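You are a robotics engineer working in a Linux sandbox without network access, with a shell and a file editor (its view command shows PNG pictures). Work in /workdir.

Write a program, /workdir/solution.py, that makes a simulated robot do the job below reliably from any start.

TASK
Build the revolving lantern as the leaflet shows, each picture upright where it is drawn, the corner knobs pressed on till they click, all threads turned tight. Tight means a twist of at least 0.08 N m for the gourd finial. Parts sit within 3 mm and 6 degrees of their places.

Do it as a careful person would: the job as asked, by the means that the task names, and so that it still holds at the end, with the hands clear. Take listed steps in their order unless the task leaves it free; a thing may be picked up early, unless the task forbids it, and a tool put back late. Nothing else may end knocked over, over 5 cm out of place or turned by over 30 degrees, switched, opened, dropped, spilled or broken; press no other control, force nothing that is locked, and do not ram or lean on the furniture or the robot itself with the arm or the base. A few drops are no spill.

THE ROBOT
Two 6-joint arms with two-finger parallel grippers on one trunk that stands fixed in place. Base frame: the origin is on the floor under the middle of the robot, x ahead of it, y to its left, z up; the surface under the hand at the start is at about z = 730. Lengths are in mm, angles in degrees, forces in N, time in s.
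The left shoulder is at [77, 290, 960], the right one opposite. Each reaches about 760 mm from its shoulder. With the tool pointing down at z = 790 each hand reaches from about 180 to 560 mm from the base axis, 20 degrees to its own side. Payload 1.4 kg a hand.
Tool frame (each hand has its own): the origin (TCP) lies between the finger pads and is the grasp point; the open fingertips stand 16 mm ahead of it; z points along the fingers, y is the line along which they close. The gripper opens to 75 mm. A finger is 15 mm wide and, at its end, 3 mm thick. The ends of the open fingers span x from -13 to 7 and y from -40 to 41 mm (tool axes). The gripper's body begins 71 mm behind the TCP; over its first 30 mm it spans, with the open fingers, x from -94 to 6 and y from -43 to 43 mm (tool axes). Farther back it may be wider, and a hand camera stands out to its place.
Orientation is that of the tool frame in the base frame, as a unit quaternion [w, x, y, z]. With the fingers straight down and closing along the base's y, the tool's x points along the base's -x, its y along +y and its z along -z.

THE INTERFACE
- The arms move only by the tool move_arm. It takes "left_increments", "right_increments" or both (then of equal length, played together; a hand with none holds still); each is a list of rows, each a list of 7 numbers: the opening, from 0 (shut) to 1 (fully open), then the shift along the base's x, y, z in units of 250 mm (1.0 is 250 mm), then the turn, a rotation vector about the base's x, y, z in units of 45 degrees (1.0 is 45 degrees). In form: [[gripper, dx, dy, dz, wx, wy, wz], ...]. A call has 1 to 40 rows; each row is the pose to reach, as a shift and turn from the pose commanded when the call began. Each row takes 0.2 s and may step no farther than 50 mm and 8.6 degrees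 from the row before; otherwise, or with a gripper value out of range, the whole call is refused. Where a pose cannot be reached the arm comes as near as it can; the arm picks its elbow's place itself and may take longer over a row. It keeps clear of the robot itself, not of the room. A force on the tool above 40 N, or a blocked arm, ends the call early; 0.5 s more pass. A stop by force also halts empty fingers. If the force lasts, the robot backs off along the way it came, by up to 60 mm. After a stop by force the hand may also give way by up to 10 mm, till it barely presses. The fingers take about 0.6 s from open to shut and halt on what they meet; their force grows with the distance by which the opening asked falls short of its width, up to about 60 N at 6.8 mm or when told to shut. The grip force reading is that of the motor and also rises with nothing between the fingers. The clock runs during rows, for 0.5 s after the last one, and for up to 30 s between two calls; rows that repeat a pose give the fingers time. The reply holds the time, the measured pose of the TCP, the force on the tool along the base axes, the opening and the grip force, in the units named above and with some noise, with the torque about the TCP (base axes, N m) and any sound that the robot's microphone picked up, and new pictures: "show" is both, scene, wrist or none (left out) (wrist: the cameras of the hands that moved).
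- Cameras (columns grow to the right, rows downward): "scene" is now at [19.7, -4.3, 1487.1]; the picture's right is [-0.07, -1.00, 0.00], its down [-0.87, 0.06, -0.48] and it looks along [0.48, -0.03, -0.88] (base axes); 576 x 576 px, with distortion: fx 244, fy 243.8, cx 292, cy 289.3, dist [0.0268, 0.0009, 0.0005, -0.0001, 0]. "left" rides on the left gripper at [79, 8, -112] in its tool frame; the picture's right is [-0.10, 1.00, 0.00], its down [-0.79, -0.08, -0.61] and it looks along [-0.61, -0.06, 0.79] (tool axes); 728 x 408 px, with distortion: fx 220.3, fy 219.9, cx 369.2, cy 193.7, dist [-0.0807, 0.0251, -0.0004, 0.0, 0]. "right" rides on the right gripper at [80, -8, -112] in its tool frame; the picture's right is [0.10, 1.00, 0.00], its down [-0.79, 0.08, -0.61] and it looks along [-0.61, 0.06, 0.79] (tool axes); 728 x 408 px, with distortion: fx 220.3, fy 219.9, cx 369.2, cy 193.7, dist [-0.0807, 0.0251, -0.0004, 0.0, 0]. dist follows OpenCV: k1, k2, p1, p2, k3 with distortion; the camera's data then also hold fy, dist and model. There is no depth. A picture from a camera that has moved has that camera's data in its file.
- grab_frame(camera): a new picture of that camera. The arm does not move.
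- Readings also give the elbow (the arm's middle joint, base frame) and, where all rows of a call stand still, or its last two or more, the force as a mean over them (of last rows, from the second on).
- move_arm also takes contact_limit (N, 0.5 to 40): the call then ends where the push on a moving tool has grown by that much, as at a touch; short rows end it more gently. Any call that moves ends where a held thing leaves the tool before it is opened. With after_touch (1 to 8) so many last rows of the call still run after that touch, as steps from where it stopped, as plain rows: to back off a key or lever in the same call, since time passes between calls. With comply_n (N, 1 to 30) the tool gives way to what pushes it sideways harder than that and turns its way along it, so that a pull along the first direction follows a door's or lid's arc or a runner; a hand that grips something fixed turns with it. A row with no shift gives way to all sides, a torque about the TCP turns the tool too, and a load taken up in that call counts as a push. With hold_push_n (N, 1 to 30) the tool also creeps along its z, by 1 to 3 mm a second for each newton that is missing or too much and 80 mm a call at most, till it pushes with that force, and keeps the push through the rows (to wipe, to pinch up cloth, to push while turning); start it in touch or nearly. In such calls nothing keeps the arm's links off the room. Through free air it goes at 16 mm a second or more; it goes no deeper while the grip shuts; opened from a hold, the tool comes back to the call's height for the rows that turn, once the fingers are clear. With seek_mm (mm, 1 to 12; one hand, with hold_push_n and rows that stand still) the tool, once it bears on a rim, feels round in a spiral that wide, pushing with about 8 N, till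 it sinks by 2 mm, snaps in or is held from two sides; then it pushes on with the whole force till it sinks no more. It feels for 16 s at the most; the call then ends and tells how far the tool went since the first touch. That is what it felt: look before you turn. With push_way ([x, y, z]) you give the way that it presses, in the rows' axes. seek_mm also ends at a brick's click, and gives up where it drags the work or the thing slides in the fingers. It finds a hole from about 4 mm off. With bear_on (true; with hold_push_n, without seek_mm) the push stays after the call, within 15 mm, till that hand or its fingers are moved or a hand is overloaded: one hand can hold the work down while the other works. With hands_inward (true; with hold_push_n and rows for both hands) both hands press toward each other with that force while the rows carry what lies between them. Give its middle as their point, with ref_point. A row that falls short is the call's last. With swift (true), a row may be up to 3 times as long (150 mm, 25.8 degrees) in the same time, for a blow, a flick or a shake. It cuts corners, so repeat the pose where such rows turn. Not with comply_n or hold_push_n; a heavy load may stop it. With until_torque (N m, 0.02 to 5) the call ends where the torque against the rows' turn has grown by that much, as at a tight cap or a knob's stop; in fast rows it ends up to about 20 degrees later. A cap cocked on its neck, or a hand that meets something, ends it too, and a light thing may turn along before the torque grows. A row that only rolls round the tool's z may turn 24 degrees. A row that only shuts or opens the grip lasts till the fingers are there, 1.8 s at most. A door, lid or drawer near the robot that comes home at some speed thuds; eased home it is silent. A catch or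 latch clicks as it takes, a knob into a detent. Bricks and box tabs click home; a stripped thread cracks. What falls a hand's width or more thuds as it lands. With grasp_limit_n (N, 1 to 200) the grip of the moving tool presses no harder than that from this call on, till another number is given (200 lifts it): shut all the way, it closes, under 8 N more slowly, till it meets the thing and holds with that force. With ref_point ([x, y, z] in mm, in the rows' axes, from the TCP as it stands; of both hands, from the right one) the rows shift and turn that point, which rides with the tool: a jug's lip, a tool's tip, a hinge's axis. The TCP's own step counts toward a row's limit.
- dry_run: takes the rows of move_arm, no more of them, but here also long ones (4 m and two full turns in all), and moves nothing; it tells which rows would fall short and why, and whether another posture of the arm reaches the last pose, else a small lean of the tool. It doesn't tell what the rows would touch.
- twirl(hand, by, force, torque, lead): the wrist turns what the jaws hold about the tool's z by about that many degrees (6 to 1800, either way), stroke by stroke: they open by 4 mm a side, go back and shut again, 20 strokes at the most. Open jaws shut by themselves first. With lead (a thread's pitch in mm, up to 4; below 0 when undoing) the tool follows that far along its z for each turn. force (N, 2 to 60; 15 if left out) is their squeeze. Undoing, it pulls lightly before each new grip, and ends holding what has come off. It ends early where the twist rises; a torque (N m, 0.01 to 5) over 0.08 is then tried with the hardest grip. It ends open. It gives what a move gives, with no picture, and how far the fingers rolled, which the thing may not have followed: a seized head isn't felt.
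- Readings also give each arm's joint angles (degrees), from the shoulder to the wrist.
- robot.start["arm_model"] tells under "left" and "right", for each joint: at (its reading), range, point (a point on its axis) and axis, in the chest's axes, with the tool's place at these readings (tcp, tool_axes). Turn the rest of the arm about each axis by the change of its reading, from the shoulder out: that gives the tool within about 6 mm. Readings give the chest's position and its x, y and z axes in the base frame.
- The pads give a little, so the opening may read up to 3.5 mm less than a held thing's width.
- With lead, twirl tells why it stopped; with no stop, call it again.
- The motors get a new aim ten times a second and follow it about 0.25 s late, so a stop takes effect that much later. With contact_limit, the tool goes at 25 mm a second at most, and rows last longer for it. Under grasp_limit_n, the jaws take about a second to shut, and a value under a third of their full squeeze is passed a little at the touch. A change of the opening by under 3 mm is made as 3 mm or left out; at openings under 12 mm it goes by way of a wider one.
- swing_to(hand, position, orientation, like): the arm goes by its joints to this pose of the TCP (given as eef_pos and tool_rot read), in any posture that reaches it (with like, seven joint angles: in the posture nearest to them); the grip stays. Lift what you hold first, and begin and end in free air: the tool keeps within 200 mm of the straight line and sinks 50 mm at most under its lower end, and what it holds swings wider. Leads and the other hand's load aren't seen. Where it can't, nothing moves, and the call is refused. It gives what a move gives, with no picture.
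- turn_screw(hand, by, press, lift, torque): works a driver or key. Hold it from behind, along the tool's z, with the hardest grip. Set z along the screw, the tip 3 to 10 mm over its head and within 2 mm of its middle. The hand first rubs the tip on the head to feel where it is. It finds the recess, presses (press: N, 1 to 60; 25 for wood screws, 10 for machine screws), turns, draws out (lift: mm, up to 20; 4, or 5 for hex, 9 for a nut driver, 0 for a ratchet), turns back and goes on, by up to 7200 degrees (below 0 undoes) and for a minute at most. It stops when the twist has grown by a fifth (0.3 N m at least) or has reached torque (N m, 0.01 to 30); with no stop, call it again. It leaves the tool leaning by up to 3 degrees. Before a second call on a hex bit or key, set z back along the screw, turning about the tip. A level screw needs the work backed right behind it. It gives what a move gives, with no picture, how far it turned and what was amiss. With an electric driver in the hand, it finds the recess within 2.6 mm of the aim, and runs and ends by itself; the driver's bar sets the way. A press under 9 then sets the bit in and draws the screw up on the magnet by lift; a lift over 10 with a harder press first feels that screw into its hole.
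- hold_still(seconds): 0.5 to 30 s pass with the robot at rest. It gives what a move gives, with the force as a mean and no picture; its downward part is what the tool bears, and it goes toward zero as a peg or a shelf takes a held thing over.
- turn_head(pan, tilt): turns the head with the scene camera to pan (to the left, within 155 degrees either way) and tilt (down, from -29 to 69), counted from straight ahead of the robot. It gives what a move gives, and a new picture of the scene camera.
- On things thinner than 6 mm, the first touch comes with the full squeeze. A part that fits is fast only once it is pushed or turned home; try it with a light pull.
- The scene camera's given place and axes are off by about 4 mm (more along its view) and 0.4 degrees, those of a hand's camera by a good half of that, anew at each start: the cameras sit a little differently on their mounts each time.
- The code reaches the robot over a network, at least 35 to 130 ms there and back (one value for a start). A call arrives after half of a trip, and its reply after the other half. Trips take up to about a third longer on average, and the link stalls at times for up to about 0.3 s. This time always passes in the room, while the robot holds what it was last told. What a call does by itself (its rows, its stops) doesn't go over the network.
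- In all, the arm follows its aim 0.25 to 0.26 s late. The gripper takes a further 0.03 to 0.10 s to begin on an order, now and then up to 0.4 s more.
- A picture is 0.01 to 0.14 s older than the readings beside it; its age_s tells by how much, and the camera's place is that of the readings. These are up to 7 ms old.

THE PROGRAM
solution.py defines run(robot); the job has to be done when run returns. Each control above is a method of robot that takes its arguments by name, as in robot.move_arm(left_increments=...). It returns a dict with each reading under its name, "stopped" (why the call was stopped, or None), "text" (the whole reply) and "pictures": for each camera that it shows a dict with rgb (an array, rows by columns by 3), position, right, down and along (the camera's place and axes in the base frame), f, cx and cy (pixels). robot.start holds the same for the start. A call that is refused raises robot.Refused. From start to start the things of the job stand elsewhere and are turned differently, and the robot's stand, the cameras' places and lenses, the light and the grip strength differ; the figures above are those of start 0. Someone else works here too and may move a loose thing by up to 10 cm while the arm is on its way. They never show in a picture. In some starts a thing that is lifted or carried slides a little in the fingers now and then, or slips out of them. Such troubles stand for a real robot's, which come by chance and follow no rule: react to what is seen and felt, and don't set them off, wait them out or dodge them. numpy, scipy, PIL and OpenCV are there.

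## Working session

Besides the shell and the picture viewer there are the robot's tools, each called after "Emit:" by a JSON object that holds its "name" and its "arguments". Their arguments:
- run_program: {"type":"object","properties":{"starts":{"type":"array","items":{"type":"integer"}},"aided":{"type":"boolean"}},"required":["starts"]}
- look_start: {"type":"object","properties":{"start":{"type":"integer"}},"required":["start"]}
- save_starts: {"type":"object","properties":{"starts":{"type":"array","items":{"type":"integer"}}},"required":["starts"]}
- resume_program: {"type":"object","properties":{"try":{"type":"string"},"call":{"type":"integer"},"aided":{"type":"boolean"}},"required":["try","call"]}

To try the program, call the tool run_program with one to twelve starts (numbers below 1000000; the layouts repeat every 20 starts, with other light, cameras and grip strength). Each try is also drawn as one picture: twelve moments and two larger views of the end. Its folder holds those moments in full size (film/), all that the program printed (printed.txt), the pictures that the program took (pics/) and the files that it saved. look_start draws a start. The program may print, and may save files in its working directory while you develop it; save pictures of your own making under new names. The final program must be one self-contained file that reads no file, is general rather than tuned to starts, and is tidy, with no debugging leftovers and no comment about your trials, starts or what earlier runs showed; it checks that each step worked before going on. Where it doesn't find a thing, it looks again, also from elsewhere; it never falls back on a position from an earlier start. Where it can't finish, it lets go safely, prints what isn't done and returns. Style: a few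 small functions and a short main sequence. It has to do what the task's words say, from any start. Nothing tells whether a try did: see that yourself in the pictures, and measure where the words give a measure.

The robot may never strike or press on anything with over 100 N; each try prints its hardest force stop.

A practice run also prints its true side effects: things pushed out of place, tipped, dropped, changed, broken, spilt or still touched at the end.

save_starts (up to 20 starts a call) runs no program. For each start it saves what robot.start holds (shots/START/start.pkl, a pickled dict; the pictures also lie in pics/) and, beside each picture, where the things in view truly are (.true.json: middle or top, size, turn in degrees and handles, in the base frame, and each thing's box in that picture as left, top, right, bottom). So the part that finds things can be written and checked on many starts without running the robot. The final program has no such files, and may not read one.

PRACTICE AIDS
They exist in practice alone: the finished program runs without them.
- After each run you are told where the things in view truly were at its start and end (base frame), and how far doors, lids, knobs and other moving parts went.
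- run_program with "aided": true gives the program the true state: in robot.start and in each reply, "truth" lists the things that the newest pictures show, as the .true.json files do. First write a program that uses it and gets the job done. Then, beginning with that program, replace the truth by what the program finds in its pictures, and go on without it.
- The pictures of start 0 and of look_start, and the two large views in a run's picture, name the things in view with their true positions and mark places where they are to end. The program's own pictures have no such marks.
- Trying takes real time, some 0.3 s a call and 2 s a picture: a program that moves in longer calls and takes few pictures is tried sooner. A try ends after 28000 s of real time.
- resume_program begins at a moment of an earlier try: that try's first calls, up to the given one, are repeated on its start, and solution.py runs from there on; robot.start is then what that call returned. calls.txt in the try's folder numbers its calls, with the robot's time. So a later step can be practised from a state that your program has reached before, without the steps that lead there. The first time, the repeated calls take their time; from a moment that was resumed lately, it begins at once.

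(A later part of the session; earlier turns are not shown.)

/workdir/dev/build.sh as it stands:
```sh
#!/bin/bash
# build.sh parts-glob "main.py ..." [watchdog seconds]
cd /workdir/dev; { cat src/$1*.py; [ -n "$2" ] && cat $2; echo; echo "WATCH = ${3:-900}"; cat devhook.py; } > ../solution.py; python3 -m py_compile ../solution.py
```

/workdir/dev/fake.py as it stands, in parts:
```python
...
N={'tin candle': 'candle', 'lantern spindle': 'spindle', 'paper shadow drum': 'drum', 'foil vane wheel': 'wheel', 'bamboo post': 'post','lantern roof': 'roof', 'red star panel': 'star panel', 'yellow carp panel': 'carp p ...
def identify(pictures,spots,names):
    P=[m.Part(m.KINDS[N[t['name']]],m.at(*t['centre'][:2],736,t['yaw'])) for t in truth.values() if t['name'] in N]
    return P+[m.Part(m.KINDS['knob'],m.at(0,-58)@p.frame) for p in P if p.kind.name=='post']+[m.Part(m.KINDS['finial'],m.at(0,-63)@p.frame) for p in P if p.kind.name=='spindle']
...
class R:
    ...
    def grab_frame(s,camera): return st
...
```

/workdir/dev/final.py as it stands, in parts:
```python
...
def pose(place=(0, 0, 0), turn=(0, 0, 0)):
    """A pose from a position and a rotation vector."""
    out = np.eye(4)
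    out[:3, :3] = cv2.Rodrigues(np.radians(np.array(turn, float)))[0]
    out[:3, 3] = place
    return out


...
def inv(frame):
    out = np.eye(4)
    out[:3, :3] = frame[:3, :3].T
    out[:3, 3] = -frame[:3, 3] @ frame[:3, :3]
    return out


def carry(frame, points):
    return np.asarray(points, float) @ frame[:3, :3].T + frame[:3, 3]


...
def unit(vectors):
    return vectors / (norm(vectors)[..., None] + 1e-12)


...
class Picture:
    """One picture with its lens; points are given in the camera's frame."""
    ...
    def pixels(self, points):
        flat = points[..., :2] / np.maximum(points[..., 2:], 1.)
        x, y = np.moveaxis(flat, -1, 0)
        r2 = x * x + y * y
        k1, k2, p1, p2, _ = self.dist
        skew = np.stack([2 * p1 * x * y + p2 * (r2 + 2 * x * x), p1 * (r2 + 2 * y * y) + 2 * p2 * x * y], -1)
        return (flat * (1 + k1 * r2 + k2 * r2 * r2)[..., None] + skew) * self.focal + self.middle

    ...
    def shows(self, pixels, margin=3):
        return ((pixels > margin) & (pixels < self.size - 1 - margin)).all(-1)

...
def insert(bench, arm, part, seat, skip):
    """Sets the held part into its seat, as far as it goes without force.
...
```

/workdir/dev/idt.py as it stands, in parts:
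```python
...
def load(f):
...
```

View /workdir/runs/044_start103/film.png

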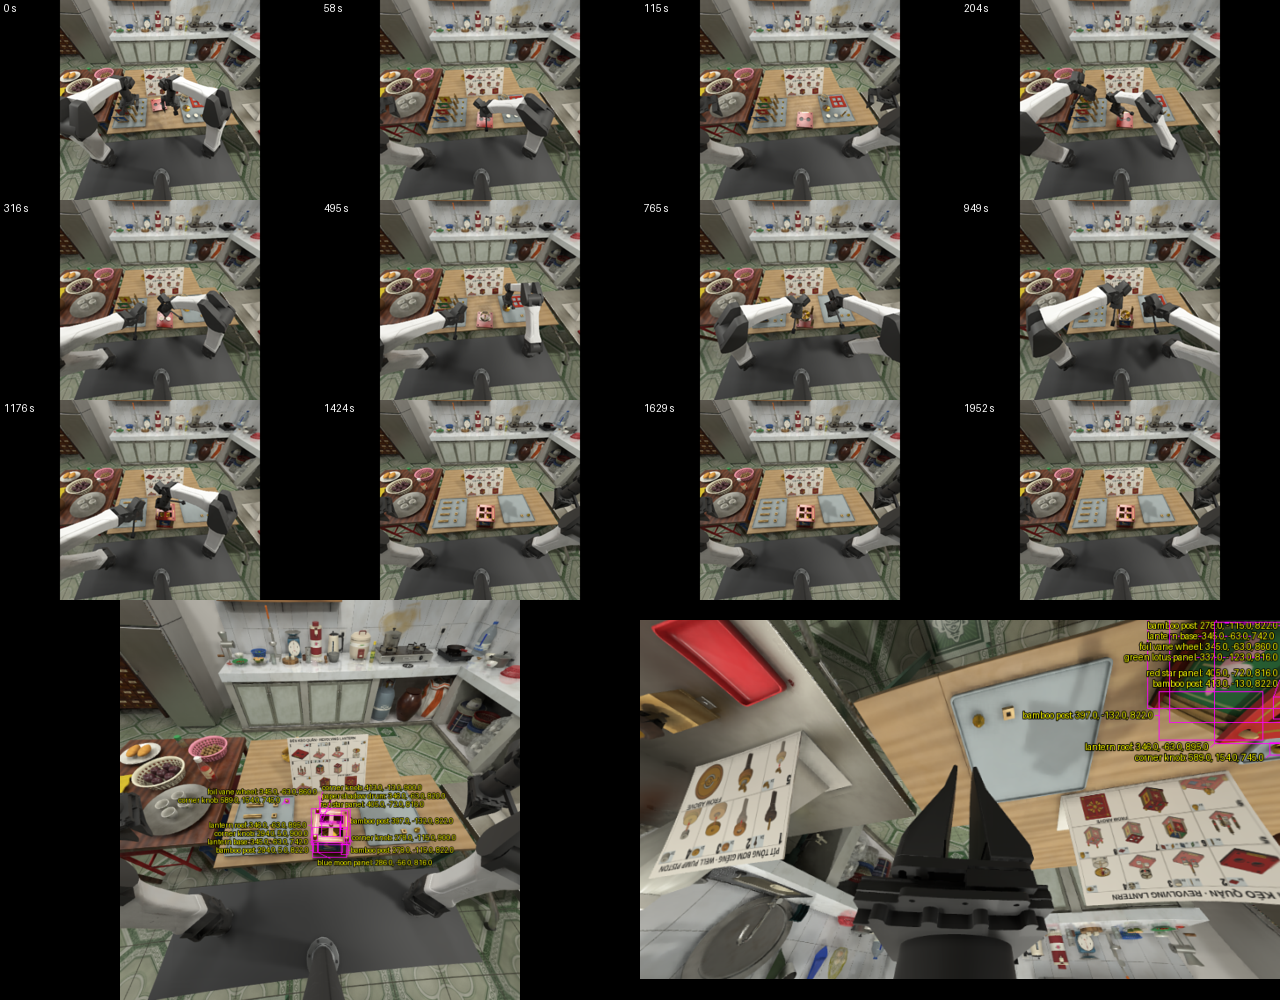

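```bash
cd /workdir/runs/044_start103; ls; ls pics | wc -l; wc calls.txt; sed -n '700,712p' calls.txt | cut -c1-300; cat ../../dev/tf.py; cat ../../dev/resume.sh
```

```text
calls.txt
film
film.png
pics
printed.txt
solution.py
754
 1005  4020 22067 calls.txt
700 1465.3 s grab_frame
701 1467.4 s move_arm
702 1470.6 s move_arm
703 1474.9 s move_arm
704 1475.0 s grab_frame
705 1475.2 s dry_run
706 1479.2 s move_arm
707 1479.3 s grab_frame
708 1479.5 s dry_run
709 1482.5 s move_arm
710 1482.6 s grab_frame
711 1482.7 s dry_run
712 1486.8 s move_arm
"""tf.py run_start calls: whole pictures with all fits (prior red, post green) and covers (blue)"""
import viz,fits,sys,numpy as np,cv2
S=viz.module('abcdefgh');ims=[];F=fits.load(S,sys.argv[1]);sc=float(sys.argv[3]) if len(sys.argv)>3 else 1.
for i in sys.argv[2].split(','):
    fs=[f for f in F if f['call']==int(i)];P=fits.pic(S,fs[0]);im=cv2.resize(P.rgb[:,:,::-1].clip(0,255).astype('u1'),None,fx=sc,fy=sc,interpolation=cv2.INTER_CUBIC)
    def dot(us,col):
        for u in us: p=(u+.5)*sc-.5;cv2.circle(im,(int(p[0]*16),int(p[1]*16)),12,col,-1,cv2.LINE_AA,4)
    done=set()
    for f in fs:
        if f['shape'] in done: continue
        done.add(f['shape']);sh=fits.shape_of(S,f);dot(P.pixels(S.carry(f['post'],sh.samples(P,f['post'],[] if f['shape'] not in('LANTERN','BASE') else fits.covers(S,f),3)[0])),(0,255,0))
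        for c,fr in fits.covers(S,f):
            if len(c.pieces)==1 and len(c.pieces[0].corners)==16:
                c=S.Shape([(c.pieces[0],S.red)]);dot(P.pixels(S.carry(fr,c.samples(P,fr,[],3)[0])),(255,200,0))
    im=cv2.rotate(im,cv2.ROTATE_180);cv2.putText(im,i+' '+' '.join(f"{f['share']:.2f}" for f in fs),(2,14),0,.5,(255,255,255),2);ims.append(im)
viz.sheet(ims,int(sys.argv[4]) if len(sys.argv)>4 else 2)
#!/bin/bash
# resume.sh RUN_startS CALL COUNT "extra.py ..." : builds a solution that does COUNT steps from a saved state
cd /workdir/dev; python3 - "$@" <<'P' > /tmp/xresume.py
import sys,base64,zlib
print(f"\nSTATE = {base64.b64encode(zlib.compress(open(f'/workdir/runs/{sys.argv[1]}/state{sys.argv[2]}.pkl','rb').read()))!r}")
print(f"""def run(robot):
    bench, steps = _restore(robot)
    for _ in range(min({sys.argv[3]}, len(steps))):
        install(bench, steps); steps.pop(0)
    bench.park()
""")
P
./build.sh '[a-h]' "/tmp/xresume.py $4" 2400
```

```bash
cd /workdir/runs/044_start103; ls pics | grep png | tail -150 | tr '\n' ' '; echo; awk '$1>=600 && $1<=700' calls.txt | tr '\n' ';'
```

```text
539_right.png 541_left.png 542_right.png 547_right.png 548_left.png 554_left.png 556_left.png 561_left.png 565_left.png 566_right.png 568_left.png 569_right.png 572_left.png 573_right.png 575_left.png 576_right.png 582_right.png 583_left.png 588_right.png 590_right.png 595_right.png 599_right.png 600_left.png 602_right.png 603_left.png 606_right.png 607_left.png 611_right.png 612_left.png 617_left.png 618_right.png 623_left.png 625_left.png 629_left.png 633_left.png 634_right.png 637_left.png 638_right.png 642_left.png 643_right.png 647_left.png 648_right.png 660_left.png 662_left.png 666_left.png 669_left.png 670_right.png 672_left.png 673_right.png 677_left.png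 678_right.png 689_left.png 691_left.png 695_left.png 699_left.png 700_right.png 702_left.png 703_right.png 708_left.png 709_right.png 721_left.png 726_scene.png 729_left.png 732_left.png 735_left.png 738_left.png 742_right.png 745_right.png 748_right.png 751_right.png 756_left.png 760_scene.png 763_left.png 766_left.png 769_left.png 772_left.png 776_right.png 779_right.png 782_right.png 785_right.png 792_left.png 796_scene.png 799_left.png 802_left.png 805_left.png 808_left.png 812_right.png 815_right.png 818_right.png 821_right.png 828_left.png 832_scene.png 835_left.png 838_left.png 841_left.png 844_left.png 848_right.png 851_right.png 854_right.png 857_right.png 866_left.png 870_scene.png 873_left.png 876_left.png 879_left.png 882_left.png 886_right.png 889_right.png 892_right.png 895_right.png 904_left.png 908_scene.png 911_left.png 914_left.png 917_left.png 920_left.png 924_right.png 927_right.png 930_right.png 933_right.png 944_left.png 946_left.png 951_left.png 955_left.png 956_right.png 958_left.png 959_right.png 963_left.png 964_right.png 969_left.png 970_right.png 972_left.png 973_right.png 975_left.png 976_right.png 978_left.png 979_right.png 981_left.png 982_right.png 984_left.png 985_right.png 987_left.png 988_right.png 990_left.png 991_right.png 993_left.png 994_right.png 996_left.png 997_right.png 999_left.png 
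600 1274.2 s move_arm;601 1276.2 s move_arm;602 1278.6 s move_arm;603 1279.5 s dry_run;604 1279.6 s dry_run;605 1285.6 s move_arm;606 1285.7 s grab_frame;607 1289.3 s move_arm;608 1289.4 s grab_frame;609 1293.0 s move_arm;610 1295.0 s move_arm;611 1297.6 s move_arm;612 1297.7 s grab_frame;613 1307.5 s move_arm;614 1307.6 s grab_frame;615 1309.0 s grab_frame;616 1313.4 s move_arm;617 1313.5 s grab_frame;618 1314.1 s grab_frame;619 1318.4 s move_arm;620 1320.4 s move_arm;621 1322.2 s move_arm;622 1322.3 s grab_frame;623 1322.9 s grab_frame;624 1325.5 s move_arm;625 1327.3 s move_arm;626 1329.1 s move_arm;627 1330.7 s move_arm;628 1332.1 s move_arm;629 1334.1 s move_arm;630 1336.5 s move_arm;631 1337.4 s dry_run;632 1337.5 s dry_run;633 1344.6 s move_arm;634 1344.7 s grab_frame;635 1348.3 s move_arm;636 1348.4 s grab_frame;637 1351.8 s move_arm;638 1353.8 s move_arm;639 1356.4 s move_arm;640 1356.5 s grab_frame;641 1357.6 s dry_run;642 1360.9 s move_arm;643 1367.9 s move_arm;644 1368.0 s grab_frame;645 1369.5 s grab_frame;646 1374.5 s move_arm;647 1374.6 s grab_frame;648 1375.2 s grab_frame;649 1380.4 s move_arm;650 1382.4 s move_arm;651 1384.2 s move_arm;652 1384.3 s grab_frame;653 1385.8 s grab_frame;654 1389.5 s move_arm;655 1391.3 s move_arm;656 1393.1 s move_arm;657 1394.9 s move_arm;658 1396.5 s move_arm;659 1397.9 s move_arm;660 1400.0 s move_arm;661 1402.4 s move_arm;662 1403.1 s dry_run;663 1403.2 s dry_run;664 1410.8 s move_arm;665 1410.9 s grab_frame;666 1413.0 s move_arm;667 1416.2 s move_arm;668 1419.6 s move_arm;669 1423.9 s move_arm;670 1424.0 s grab_frame;671 1424.2 s dry_run;672 1428.1 s move_arm;673 1428.2 s grab_frame;674 1428.3 s dry_run;675 1431.3 s move_arm;676 1431.4 s grab_frame;677 1431.5 s dry_run;678 1435.6 s move_arm;679 1435.7 s grab_frame;680 1435.8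 s dry_run;681 1438.6 s move_arm;682 1438.7 s grab_frame;683 1442.6 s move_arm;684 1442.7 s dry_run;685 1445.7 s move_arm;686 1445.8 s grab_frame;687 1445.9 s dry_run;688 1449.0 s move_arm;689 1449.0 s grab_frame;690 1449.2 s dry_run;691 1453.2 s move_arm;692 1453.3 s grab_frame;693 1453.4 s dry_run;694 1456.2 s move_arm;695 1456.3 s grab_frame;696 1460.1 s move_arm;697 1460.7 s dry_run;698 1460.8 s dry_run;699 1465.2 s move_arm;700 1465.3 s grab_frame;
```

```bash
cd /workdir/runs/044_start103; python3 - <<'E'
import cv2,numpy as np
names='689_left 691_left 695_left 721_left 729_left 756_left 792_left 866_left 904_left 944_left 946_left 951_left'.split()
ims=[]
for n in names:
    im=cv2.rotate(cv2.imread(f'pics/{n}.png'),cv2.ROTATE_180)
    if n not in('729_left',): im=cv2.resize(im[40:300,170:550],None,fx=1.2,fy=1.2,interpolation=cv2.INTER_CUBIC)
    else: im=cv2.resize(im,(456,312))
    cv2.putText(im,n,(2,14),0,.5,(255,255,255),2);ims.append(im)
cv2.imwrite('/tmp/a.png',np.vstack([np.hstack(ims[i:i+3]) for i in range(0,12,3)]))
E
```

```text
(no output)
```

View /tmp/a.png

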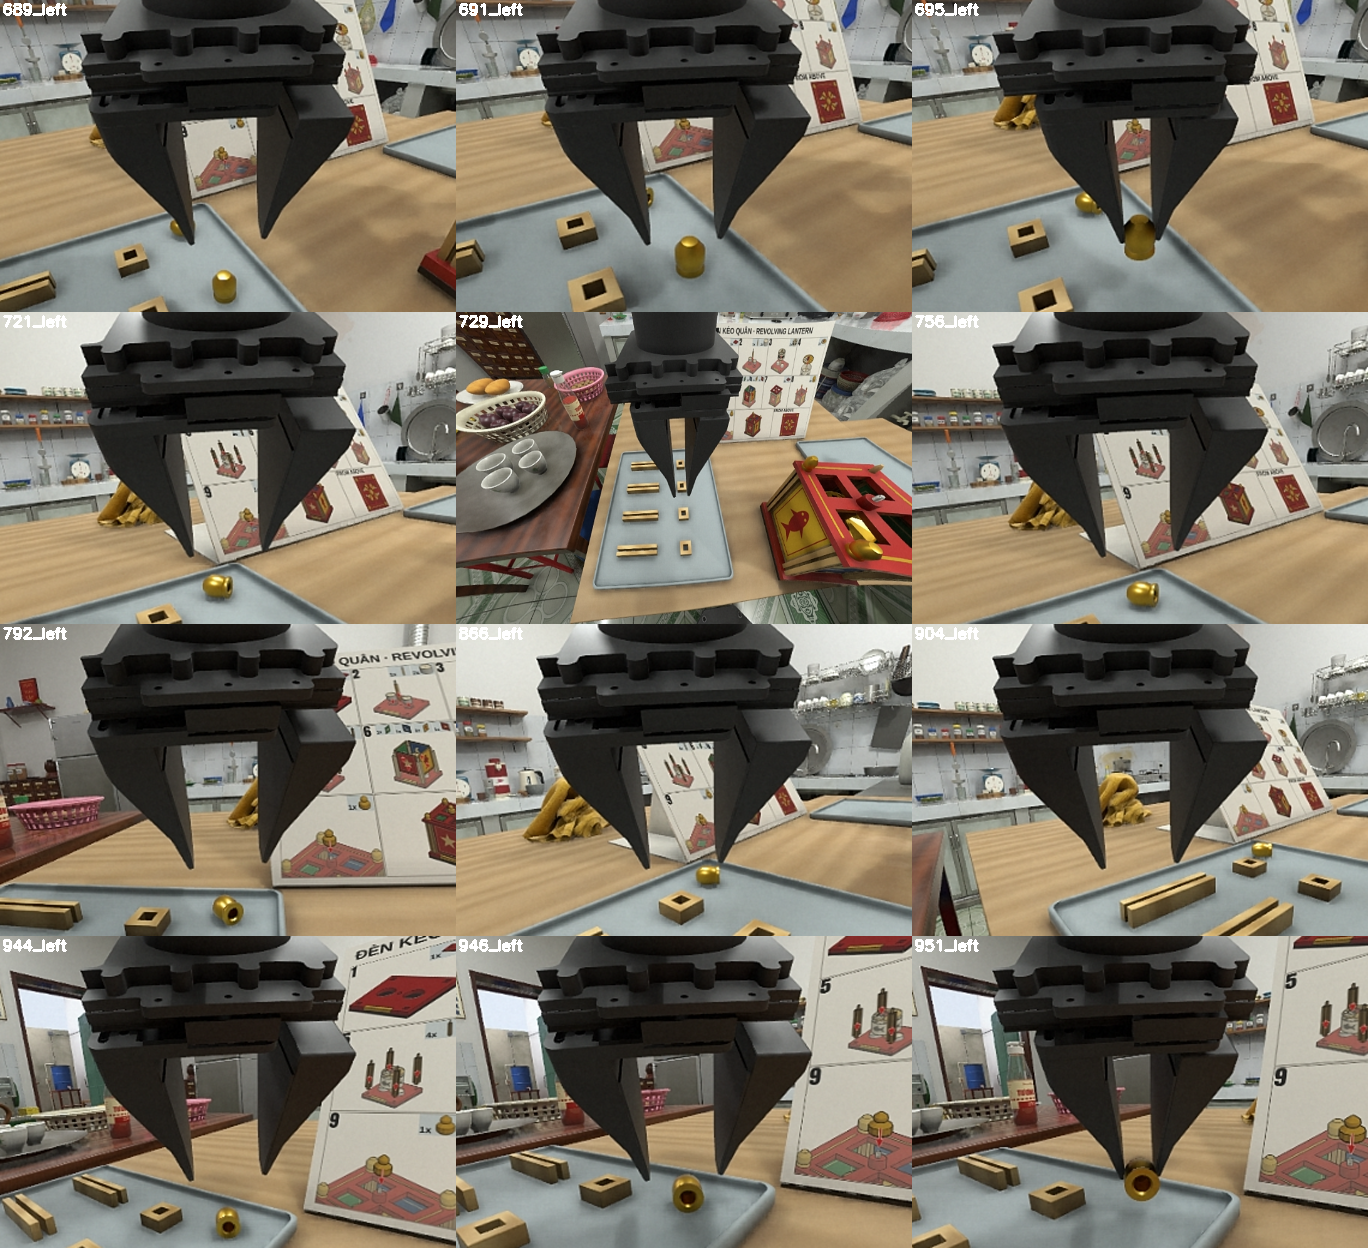

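```bash
cd /workdir/runs/044_start103; python3 - <<'E'
import cv2,numpy as np,json,glob,sys
sys.path.insert(0,'/workdir/dev')
import final as m
P=np.array([565,155,747.]);ims=[]
for f in sorted(glob.glob('pics/*.png')):
    d=json.load(open(f[:-4]+'.json')); n=int(f[5:8])
    if n>690: break
    if 'position' not in d: continue
    im=cv2.imread(f); d['rgb']=im
    p=m.Picture(d); c=m.carry(m.inv(p.eye),P); u=p.pixels(c)
    if c[2]>20 and m.unit(c)[2]>.45 and p.shows(u,10) and c[2]<420 and n>200:
        r=int(70*220/c[2]);x,y=u.astype(int); pad=cv2.copyMakeBorder(im,400,400,400,400,0)
        t=cv2.resize(pad[y+400-r:y+400+r,x+400-r:x+400+r],(150,150),interpolation=cv2.INTER_CUBIC); t=cv2.rotate(t,cv2.ROTATE_180)
        cv2.putText(t,f[5:-4],(2,14),0,.45,(255,255,255),2);ims.append(t)
print(len(ims))
ims=ims[::max(1,len(ims)//72+ (len(ims)%72>0))] if len(ims)>90 else ims
while len(ims)%9: ims.append(ims[0]*0)
cv2.imwrite('/tmp/a.png',np.vstack([np.hstack(ims[i:i+9]) for i in range(0,len(ims),9)]))
E
```

```text
64
```

View /tmp/a.png

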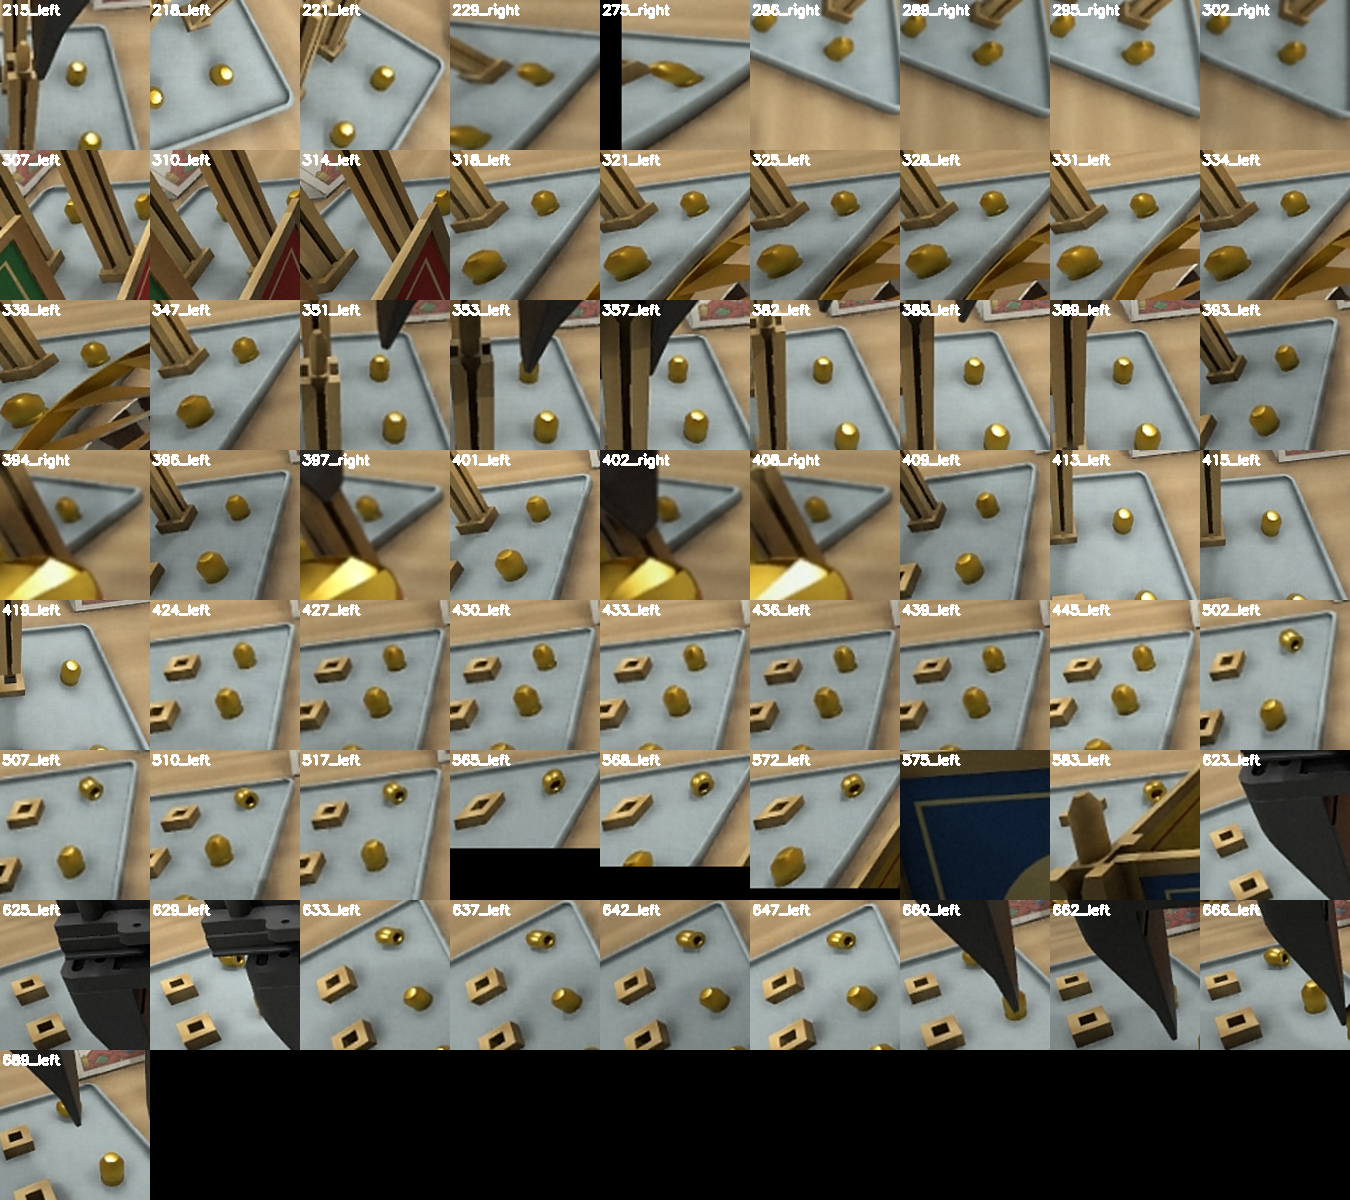

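```bash
cd /workdir/runs/044_start103; python3 - <<'E'
import cv2,numpy as np,glob,json
fs=[f for f in sorted(glob.glob('pics/*.png')) if 445<=int(f[5:8])<=503]
print(fs)
ims=[]
for f in fs:
    im=cv2.rotate(cv2.imread(f),cv2.ROTATE_180); im=cv2.resize(im,(440,247),interpolation=cv2.INTER_AREA)
    cv2.putText(im,f[5:-4],(2,14),0,.5,(255,255,255),2);ims.append(im)
    d=json.load(open(f[:-4]+'.json')); print(f,np.round(d.get('position',0)),np.round(d.get('along',0),2))
while len(ims)%4: ims.append(ims[0]*0)
cv2.imwrite('/tmp/a.png',np.vstack([np.hstack(ims[i:i+4]) for i in range(0,len(ims),4)]))
E
```

```text
['pics/445_left.png', 'pics/446_right.png', 'pics/451_right.png', 'pics/452_left.png', 'pics/456_left.png', 'pics/458_left.png', 'pics/462_left.png', 'pics/468_left.png', 'pics/469_right.png', 'pics/471_left.png', 'pics/472_right.png', 'pics/475_left.png', 'pics/476_right.png', 'pics/478_left.png', 'pics/479_right.png', 'pics/484_right.png', 'pics/485_left.png', 'pics/491_left.png', 'pics/493_left.png', 'pics/497_left.png', 'pics/499_left.png', 'pics/500_right.png', 'pics/502_left.png', 'pics/503_right.png']
pics/445_left.png [183.  26. 939.] [ 0.82 -0.2  -0.53]
pics/446_right.png [ 193. -267.  974.] [ 0.8   0.13 -0.58]
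pics/451_right.png [ 193. -267.  974.] [ 0.8   0.13 -0.58]
pics/452_left.png [ 169.   32. 1025.] [ 0.83 -0.21 -0.52]
pics/456_left.png [392. 141. 979.] [ 0.14  0.92 -0.37]
pics/458_left.png [332. 169. 933.] [ 0.14  0.92 -0.37]
pics/462_left.png [334. 179. 944.] [ 0.14  0.92 -0.37]
pics/468_left.png [ 316.   88. 1097.] [-0.2  -0.91 -0.37]
pics/469_right.png [ 172. -219.  979.] [ 0.96  0.14 -0.25]
pics/471_left.png [ 319.   87. 1068.] [-0.21 -0.91 -0.37]
pics/472_right.png [ 171. -219.  978.] [ 0.96  0.14 -0.25]
pics/475_left.png [ 319.   87. 1050.] [-0.21 -0.91 -0.36]
pics/476_right.png [ 171. -219.  978.] [ 0.96  0.14 -0.25]
pics/478_left.png [316.  85. 937.] [-0.21 -0.91 -0.37]
pics/479_right.png [ 171. -219.  978.] [ 0.96  0.14 -0.25]
pics/484_right.png [ 171. -219.  978.] [ 0.96  0.14 -0.25]
pics/485_left.png [ 322.  113. 1012.] [-0.21 -0.91 -0.36]
pics/491_left.png [466. 144. 969.] [ 0.2   0.91 -0.36]
pics/493_left.png [532. 166. 933.] [ 0.18  0.92 -0.36]
pics/497_left.png [535. 176. 938.] [ 0.19  0.92 -0.36]
pics/499_left.png [ 206.   28. 1095.] [ 0.91 -0.22 -0.36]
pics/500_right.png [ 171. -219.  978.] [ 0.96  0.14 -0.25]
pics/502_left.png [ 206.   28. 1070.] [ 0.9  -0.23 -0.37]
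pics/503_right.png [ 171. -219.  978.] [ 0.96  0.14 -0.25]
```

View /tmp/a.png

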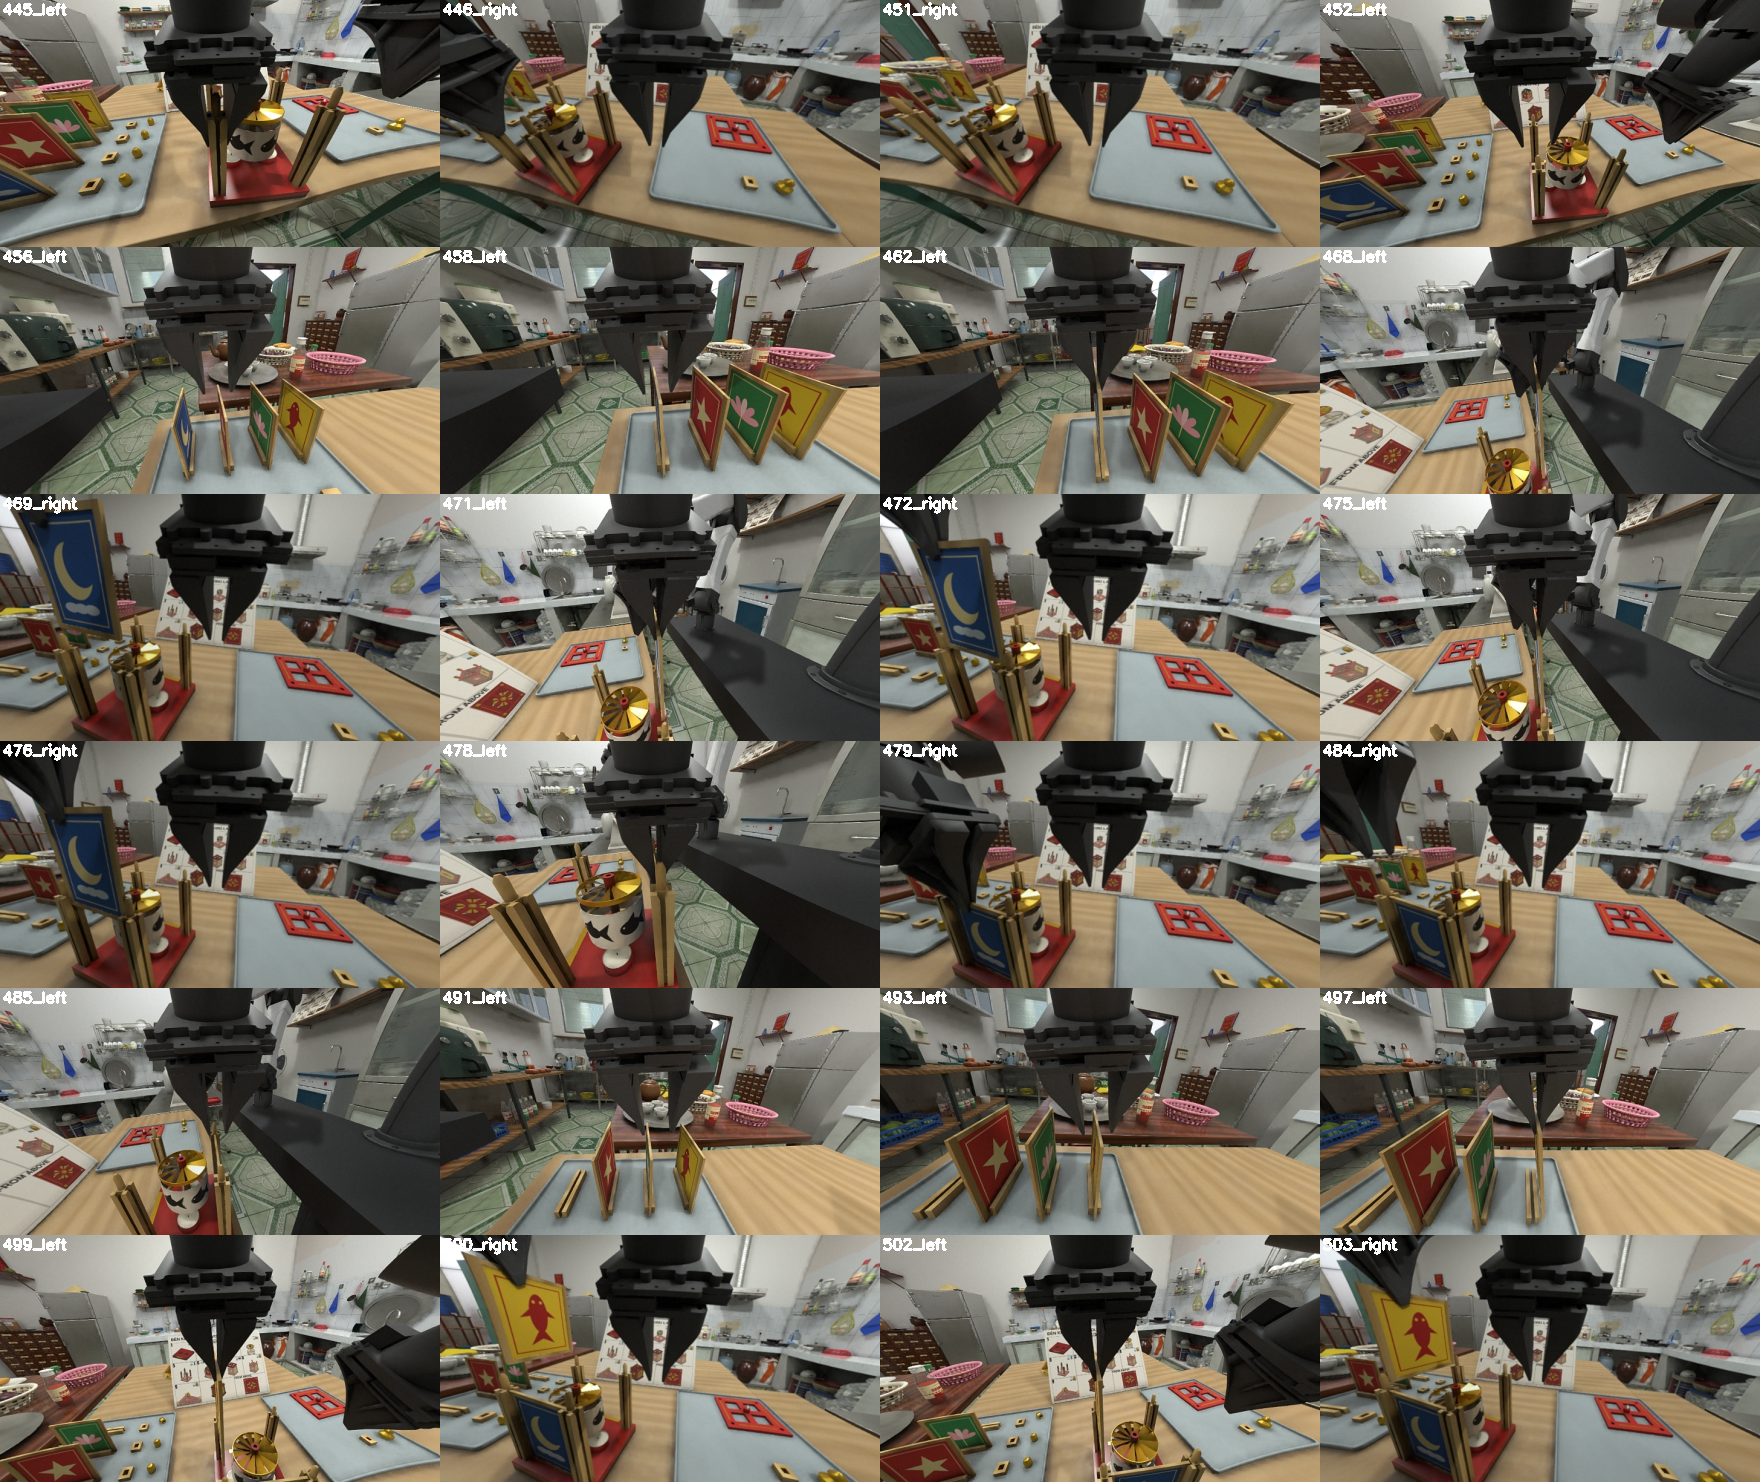

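```bash
cd /workdir/runs/044_start103; python3 - <<'E'
import cv2,numpy as np,json,glob,sys
sys.path.insert(0,'/workdir/dev')
import final as m
P=np.array([565,155,747.]);ims=[]
for f in sorted(glob.glob('pics/*.png')):
    d=json.load(open(f[:-4]+'.json')); n=int(f[5:8])
    if not 440<n<504: continue
    im=cv2.imread(f); d['rgb']=im
    p=m.Picture(d); c=m.carry(m.inv(p.eye),P); u=p.pixels(c)
    if c[2]>20 and m.unit(c)[2]>.3 and p.shows(u,-10):
        r=int(90*220/c[2]);x,y=u.astype(int); pad=cv2.copyMakeBorder(im,400,400,400,400,0)
        t=cv2.resize(pad[y+400-r:y+400+r,x+400-r:x+400+r],(280,280),interpolation=cv2.INTER_CUBIC); t=cv2.rotate(t,cv2.ROTATE_180)
        cv2.putText(t,f[5:-4],(2,14),0,.45,(255,255,255),2);ims.append(t)
while len(ims)%5: ims.append(ims[0]*0)
cv2.imwrite('/tmp/a.png',np.vstack([np.hstack(ims[i:i+5]) for i in range(0,len(ims),5)]))
E
ls pics | grep scene.png; ls film
```

```text
000_scene.png
004_scene.png
069_scene.png
209_scene.png
726_scene.png
760_scene.png
796_scene.png
832_scene.png
870_scene.png
908_scene.png
00_0s.png
01_58s.png
02_115s.png
03_204s.png
04_316s.png
05_495s.png
06_765s.png
07_949s.png
08_1176s.png
09_1424s.png
10_1629s.png
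11_1952s.png
```

View /tmp/a.png

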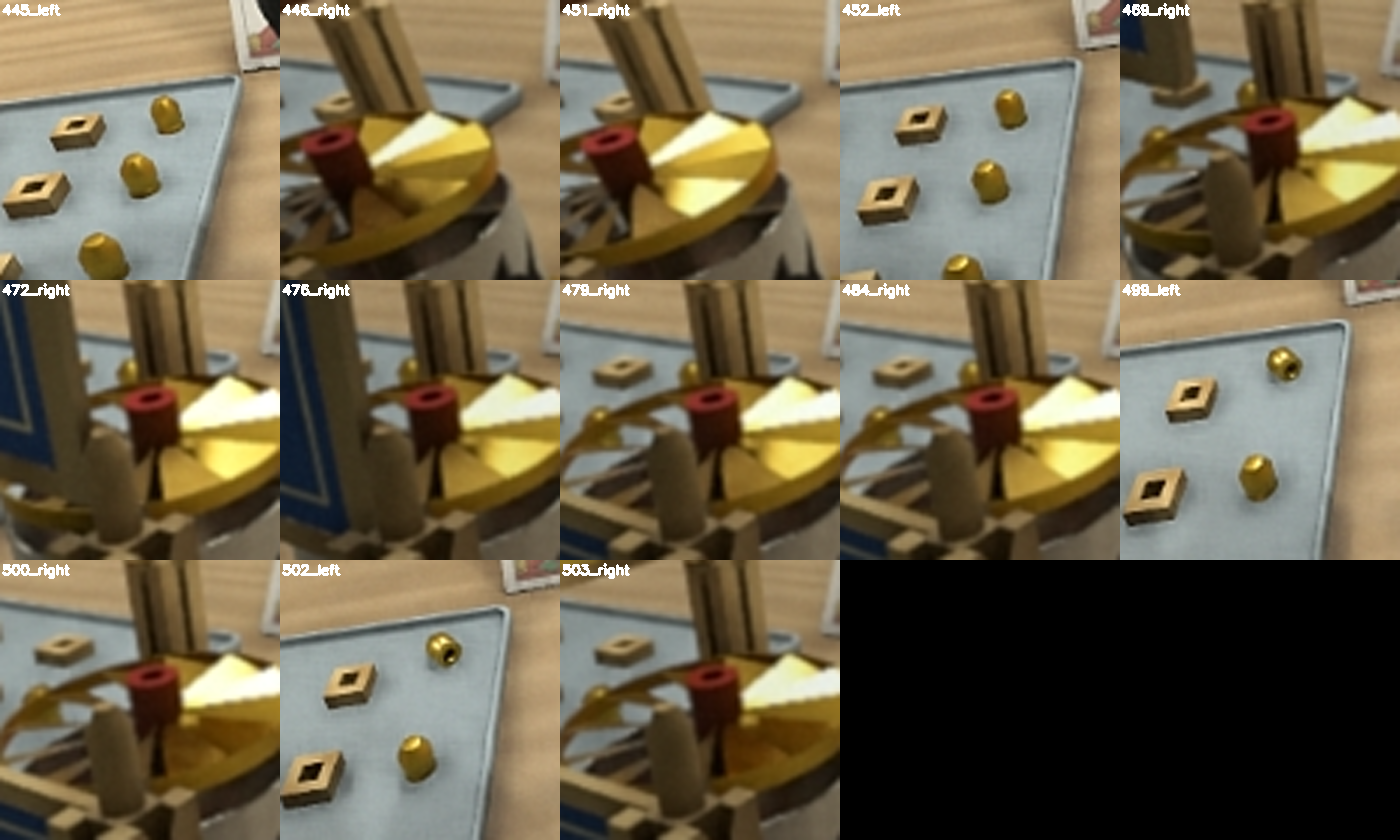

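```bash
cd /workdir/dev; ls ../shots; sed -i 's/def identify(pictures,spots,names):/def identify(pictures,spots,names,misses):/' fake.py; timeout 500 python3 fake.py 3 '=====,plan,swing,TROUBLE' | sed -n '/moon/,/roof/p'
```

```text
0
1
10
11
12
13
14
15
16
17
18
19
2
21
24
25
26
27
29
3
30
31
33
34
36
39
4
44
45
47
49
5
50
51
53
59
6
7
8
9
===== moon panel
plan 18 pitch 30 [-22.8   0.  121.8] yaws 89 -90 [  7.6  13.4 117.9  53.1 119.5  97.6] cant 0
swing left [19.8 35.8] 1 20 0 28
swing right [39.5 45.9] 12 42 0 5
swing left [25.  10.3] 2 10 1065 42
===== carp panel
plan 39 pitch 30 [-22.8   0.  121.8] yaws 89 0 [  5.3  53.   55.8  67.3 120.2  95. ] cant 7
swing left [24.9 29.5] 2 27 986 38
swing left [25.7 11.5] 2 12 1063 29
===== star panel
plan 33 pitch 44 [  7.2   0.  120.9] yaws 89 -90 [  7.8  29.6  99.4  58.2 133.3  99.4] cant 0
swing left [25.7 45. ] 1 26 0 17
swing left [25.   9.8] -1 10 1098 43
===== lotus panel
plan 28 pitch 44 [  7.2   0.  120.9] yaws 89 0 [  6.8  44.2  75.1  66.9 133.4  98.1] cant 0
swing left [31.5 45. ] 3 33 984 38
swing right [ 45.9 106. ] 17 47 0 10
swing left [25.  11.5] 2 12 1062 31
===== roof
```

```bash
cd /workdir/runs; awk '$1>=478 && $1<=502' 044_start103/calls.txt | tr '\n' ';'; echo; cat 044_start103/pics/497_left.json | head -c 900; echo; for r in 037 038 039 040 041 042; do grep -h ' swing ' ${r}_start*/log.txt 2>/dev/null; done | awk '{print $(NF-3)}' | sort -n | uniq -c
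```

```text
478 993.1 s grab_frame;479 1002.8 s move_arm;480 1006.4 s move_arm;481 1006.5 s grab_frame;482 1007.6 s grab_frame;483 1012.7 s move_arm;484 1012.8 s grab_frame;485 1013.9 s grab_frame;486 1018.8 s move_arm;487 1020.8 s move_arm;488 1020.9 s grab_frame;489 1021.9 s grab_frame;490 1028.9 s move_arm;491 1029.0 s grab_frame;492 1030.3 s grab_frame;493 1033.5 s move_arm;494 1035.6 s move_arm;495 1038.0 s move_arm;496 1040.4 s move_arm;497 1040.5 s grab_frame;498 1042.0 s grab_frame;499 1044.3 s dry_run;500 1044.4 s dry_run;501 1053.3 s move_arm;502 1056.9 s move_arm;
{"position": [535.3, 175.8, 938.5], "right": [-0.9823, 0.1638, -0.0917], "down": [-0.0253, 0.3681, 0.9295], "along": [0.186, 0.9152, -0.3574], "f": 220.3, "cx": 369.2, "cy": 193.7, "fy": 219.9, "dist": [-0.0807, 0.0251, -0.0004, 0.0, 0], "model": "radial", "age_s": 0.028}
      1 -16
      1 -12
      1 -10
      3 -8
      2 -7
      2 -6
      4 -5
      6 -4
     11 -3
     10 -2
      8 -1
     34 0
    110 1
    286 2
     63 3
     30 4
     32 5
     39 6
     29 7
     15 8
     98 9
     65 10
     47 11
     41 12
     43 13
     37 14
     36 15
     43 16
     53 17
    134 18
     86 19
     48 20
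     96 21
   2061 22
     18 23
     14 24
      1 25
      8 26
     10 27
     16 28
      6 29
     12 30
      9 31
      7 32
      7 33
     10 34
     18 35
     18 36
     13 37
     11 38
     14 39
      5 40
      2 41
      3 42
      3 43
      1 44
      3 45
      1 47
      4 48
      1 49
      1 50
      1 51
      3 52
      2 53
      1 54
      9 55
      1 56
      2 58
      4 59
      1 60
      1 61
      1 62
      1 63
      2 64
      4 66
      3 68
      2 69
      1 70
      2 71
      2 72
      1 73
      3 74
      1 76
      1 78
      1 79
      1 80
      1 86
      1 89
      1 95
      1 101
      1 117
      1 124
      1 136
      1 141
```

```bash
cd /workdir/runs/044_start103; python3 - <<'E'
import glob
calls=[l.split() for l in open('calls.txt')]
g=[c for c in calls if c[3]=='grab_frame']
p=[f[5:-4] for f in sorted(glob.glob('pics/*.png'),key=lambda f:int(f[5:].split('_')[0])) if not f.startswith('pics/000')]
print(len(g),len(p))
mp={c[0]:n for c,n in zip(g,p)}
on=False
for c in calls:
    n=mp.get(c[0],'')
    if n=='478_left': on=True
    if on: print(*c,n)
    if n=='503_right': break
E
cd /workdir/runs; python3 - <<'E'
import cv2,numpy as np,glob
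ims=[]
for s in range(100,112):
    fs=sorted(glob.glob(f'044_start{s}/pics/*_right.png'),key=lambda f:int(f.split('/')[-1].split('_')[0]))
    im=cv2.rotate(cv2.imread(fs[-1]),cv2.ROTATE_180)
    im=cv2.resize(im[170:330,260:460],None,fx=2,fy=2,interpolation=cv2.INTER_CUBIC)
    cv2.putText(im,f'{s} '+fs[-1].split('/')[-1],(2,14),0,.5,(255,255,255),2);ims.append(im)
cv2.imwrite('/tmp/a.png',np.vstack([np.hstack(ims[i:i+4]) for i in range(0,12,4)]))
E
cat 044_start1*/printed.txt
```

```text
374 374
431 884.9 s grab_frame 478_left
432 886.3 s grab_frame 479_right
433 889.7 s move_arm 
434 891.7 s move_arm 
435 894.1 s move_arm 
436 896.5 s move_arm 
437 896.6 s grab_frame 484_right
438 898.1 s grab_frame 485_left
439 901.0 s dry_run 
440 901.1 s dry_run 
441 907.9 s move_arm 
442 911.1 s move_arm 
443 911.2 s grab_frame 491_left
444 915.5 s move_arm 
445 915.6 s grab_frame 493_left
446 919.2 s move_arm 
447 921.7 s move_arm 
448 924.3 s move_arm 
449 924.4 s grab_frame 497_left
450 934.8 s move_arm 
451 934.9 s grab_frame 499_left
452 936.2 s grab_frame 500_right
453 941.7 s move_arm 
454 941.8 s grab_frame 502_left
455 943.2 s grab_frame 503_right
Stopped: the knob cannot be fitted (the knob does not go into its seat). Not fitted: knob, finial.
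```

View /tmp/a.png

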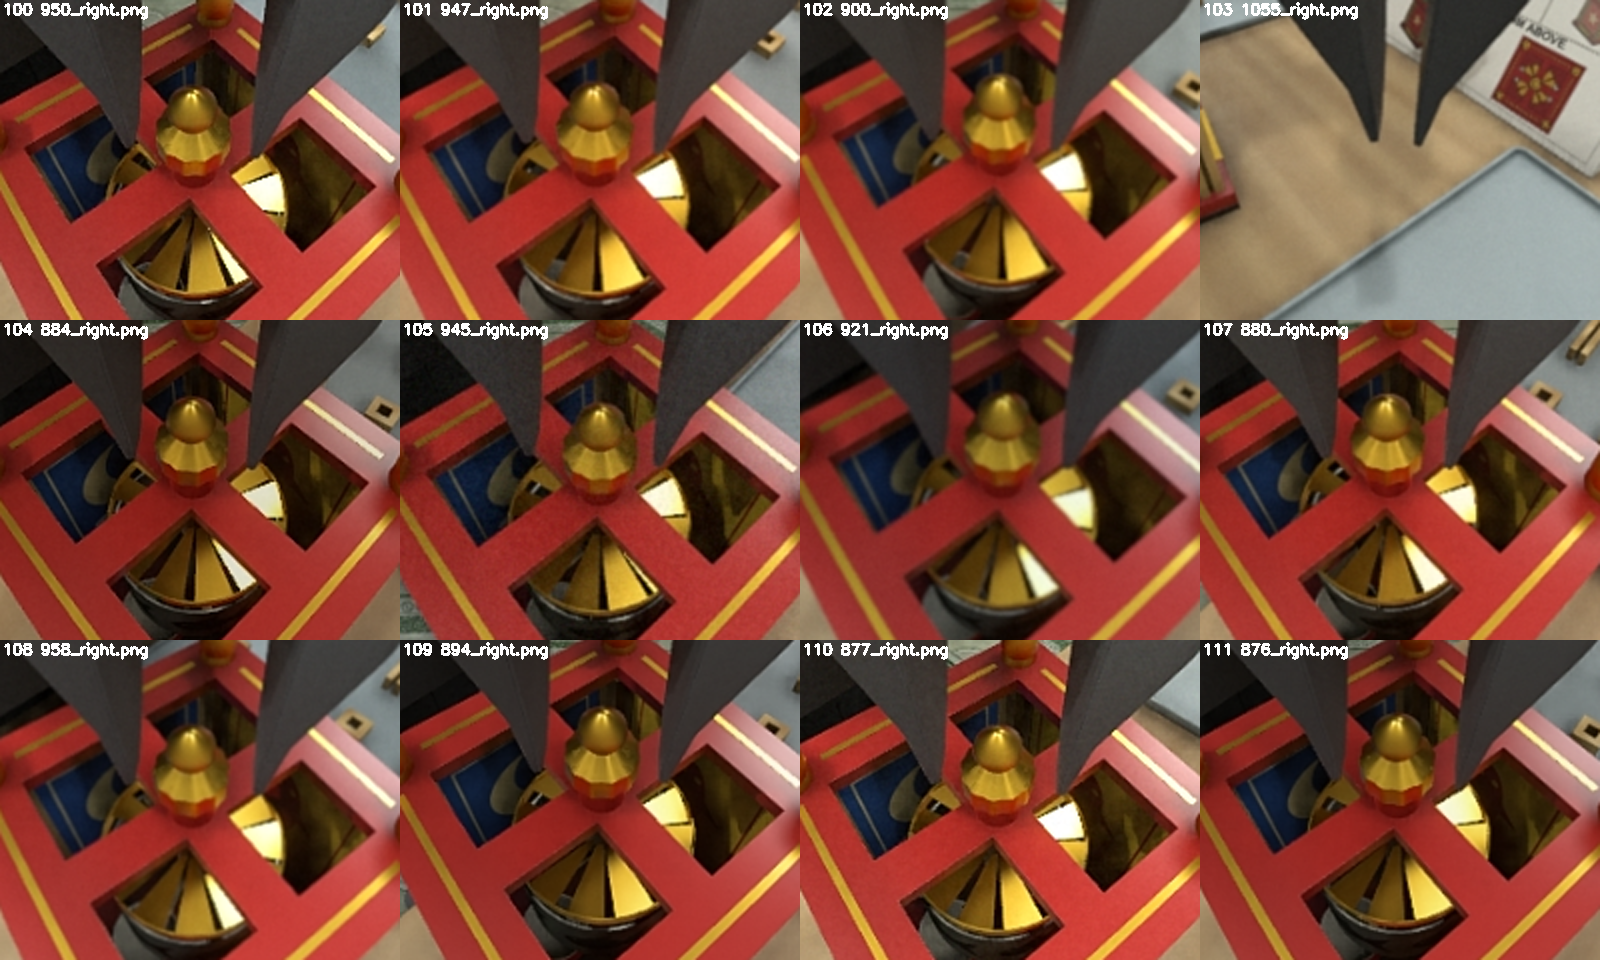

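```bash
cd /workdir; cat > solution.py <<'E'
def run(robot):
    for cam in ('scene', 'right'):
        r = robot.grab_frame(camera=cam)
        print(cam, [(t['name'], t['centre'], t.get('size')) for t in r['truth'] if 'knob' in t['name'] or 'carp' in t['name']])
    print(robot.start['left_joint angles'], robot.start['left_eef_pos'])
E
```

```text
(no output)
```

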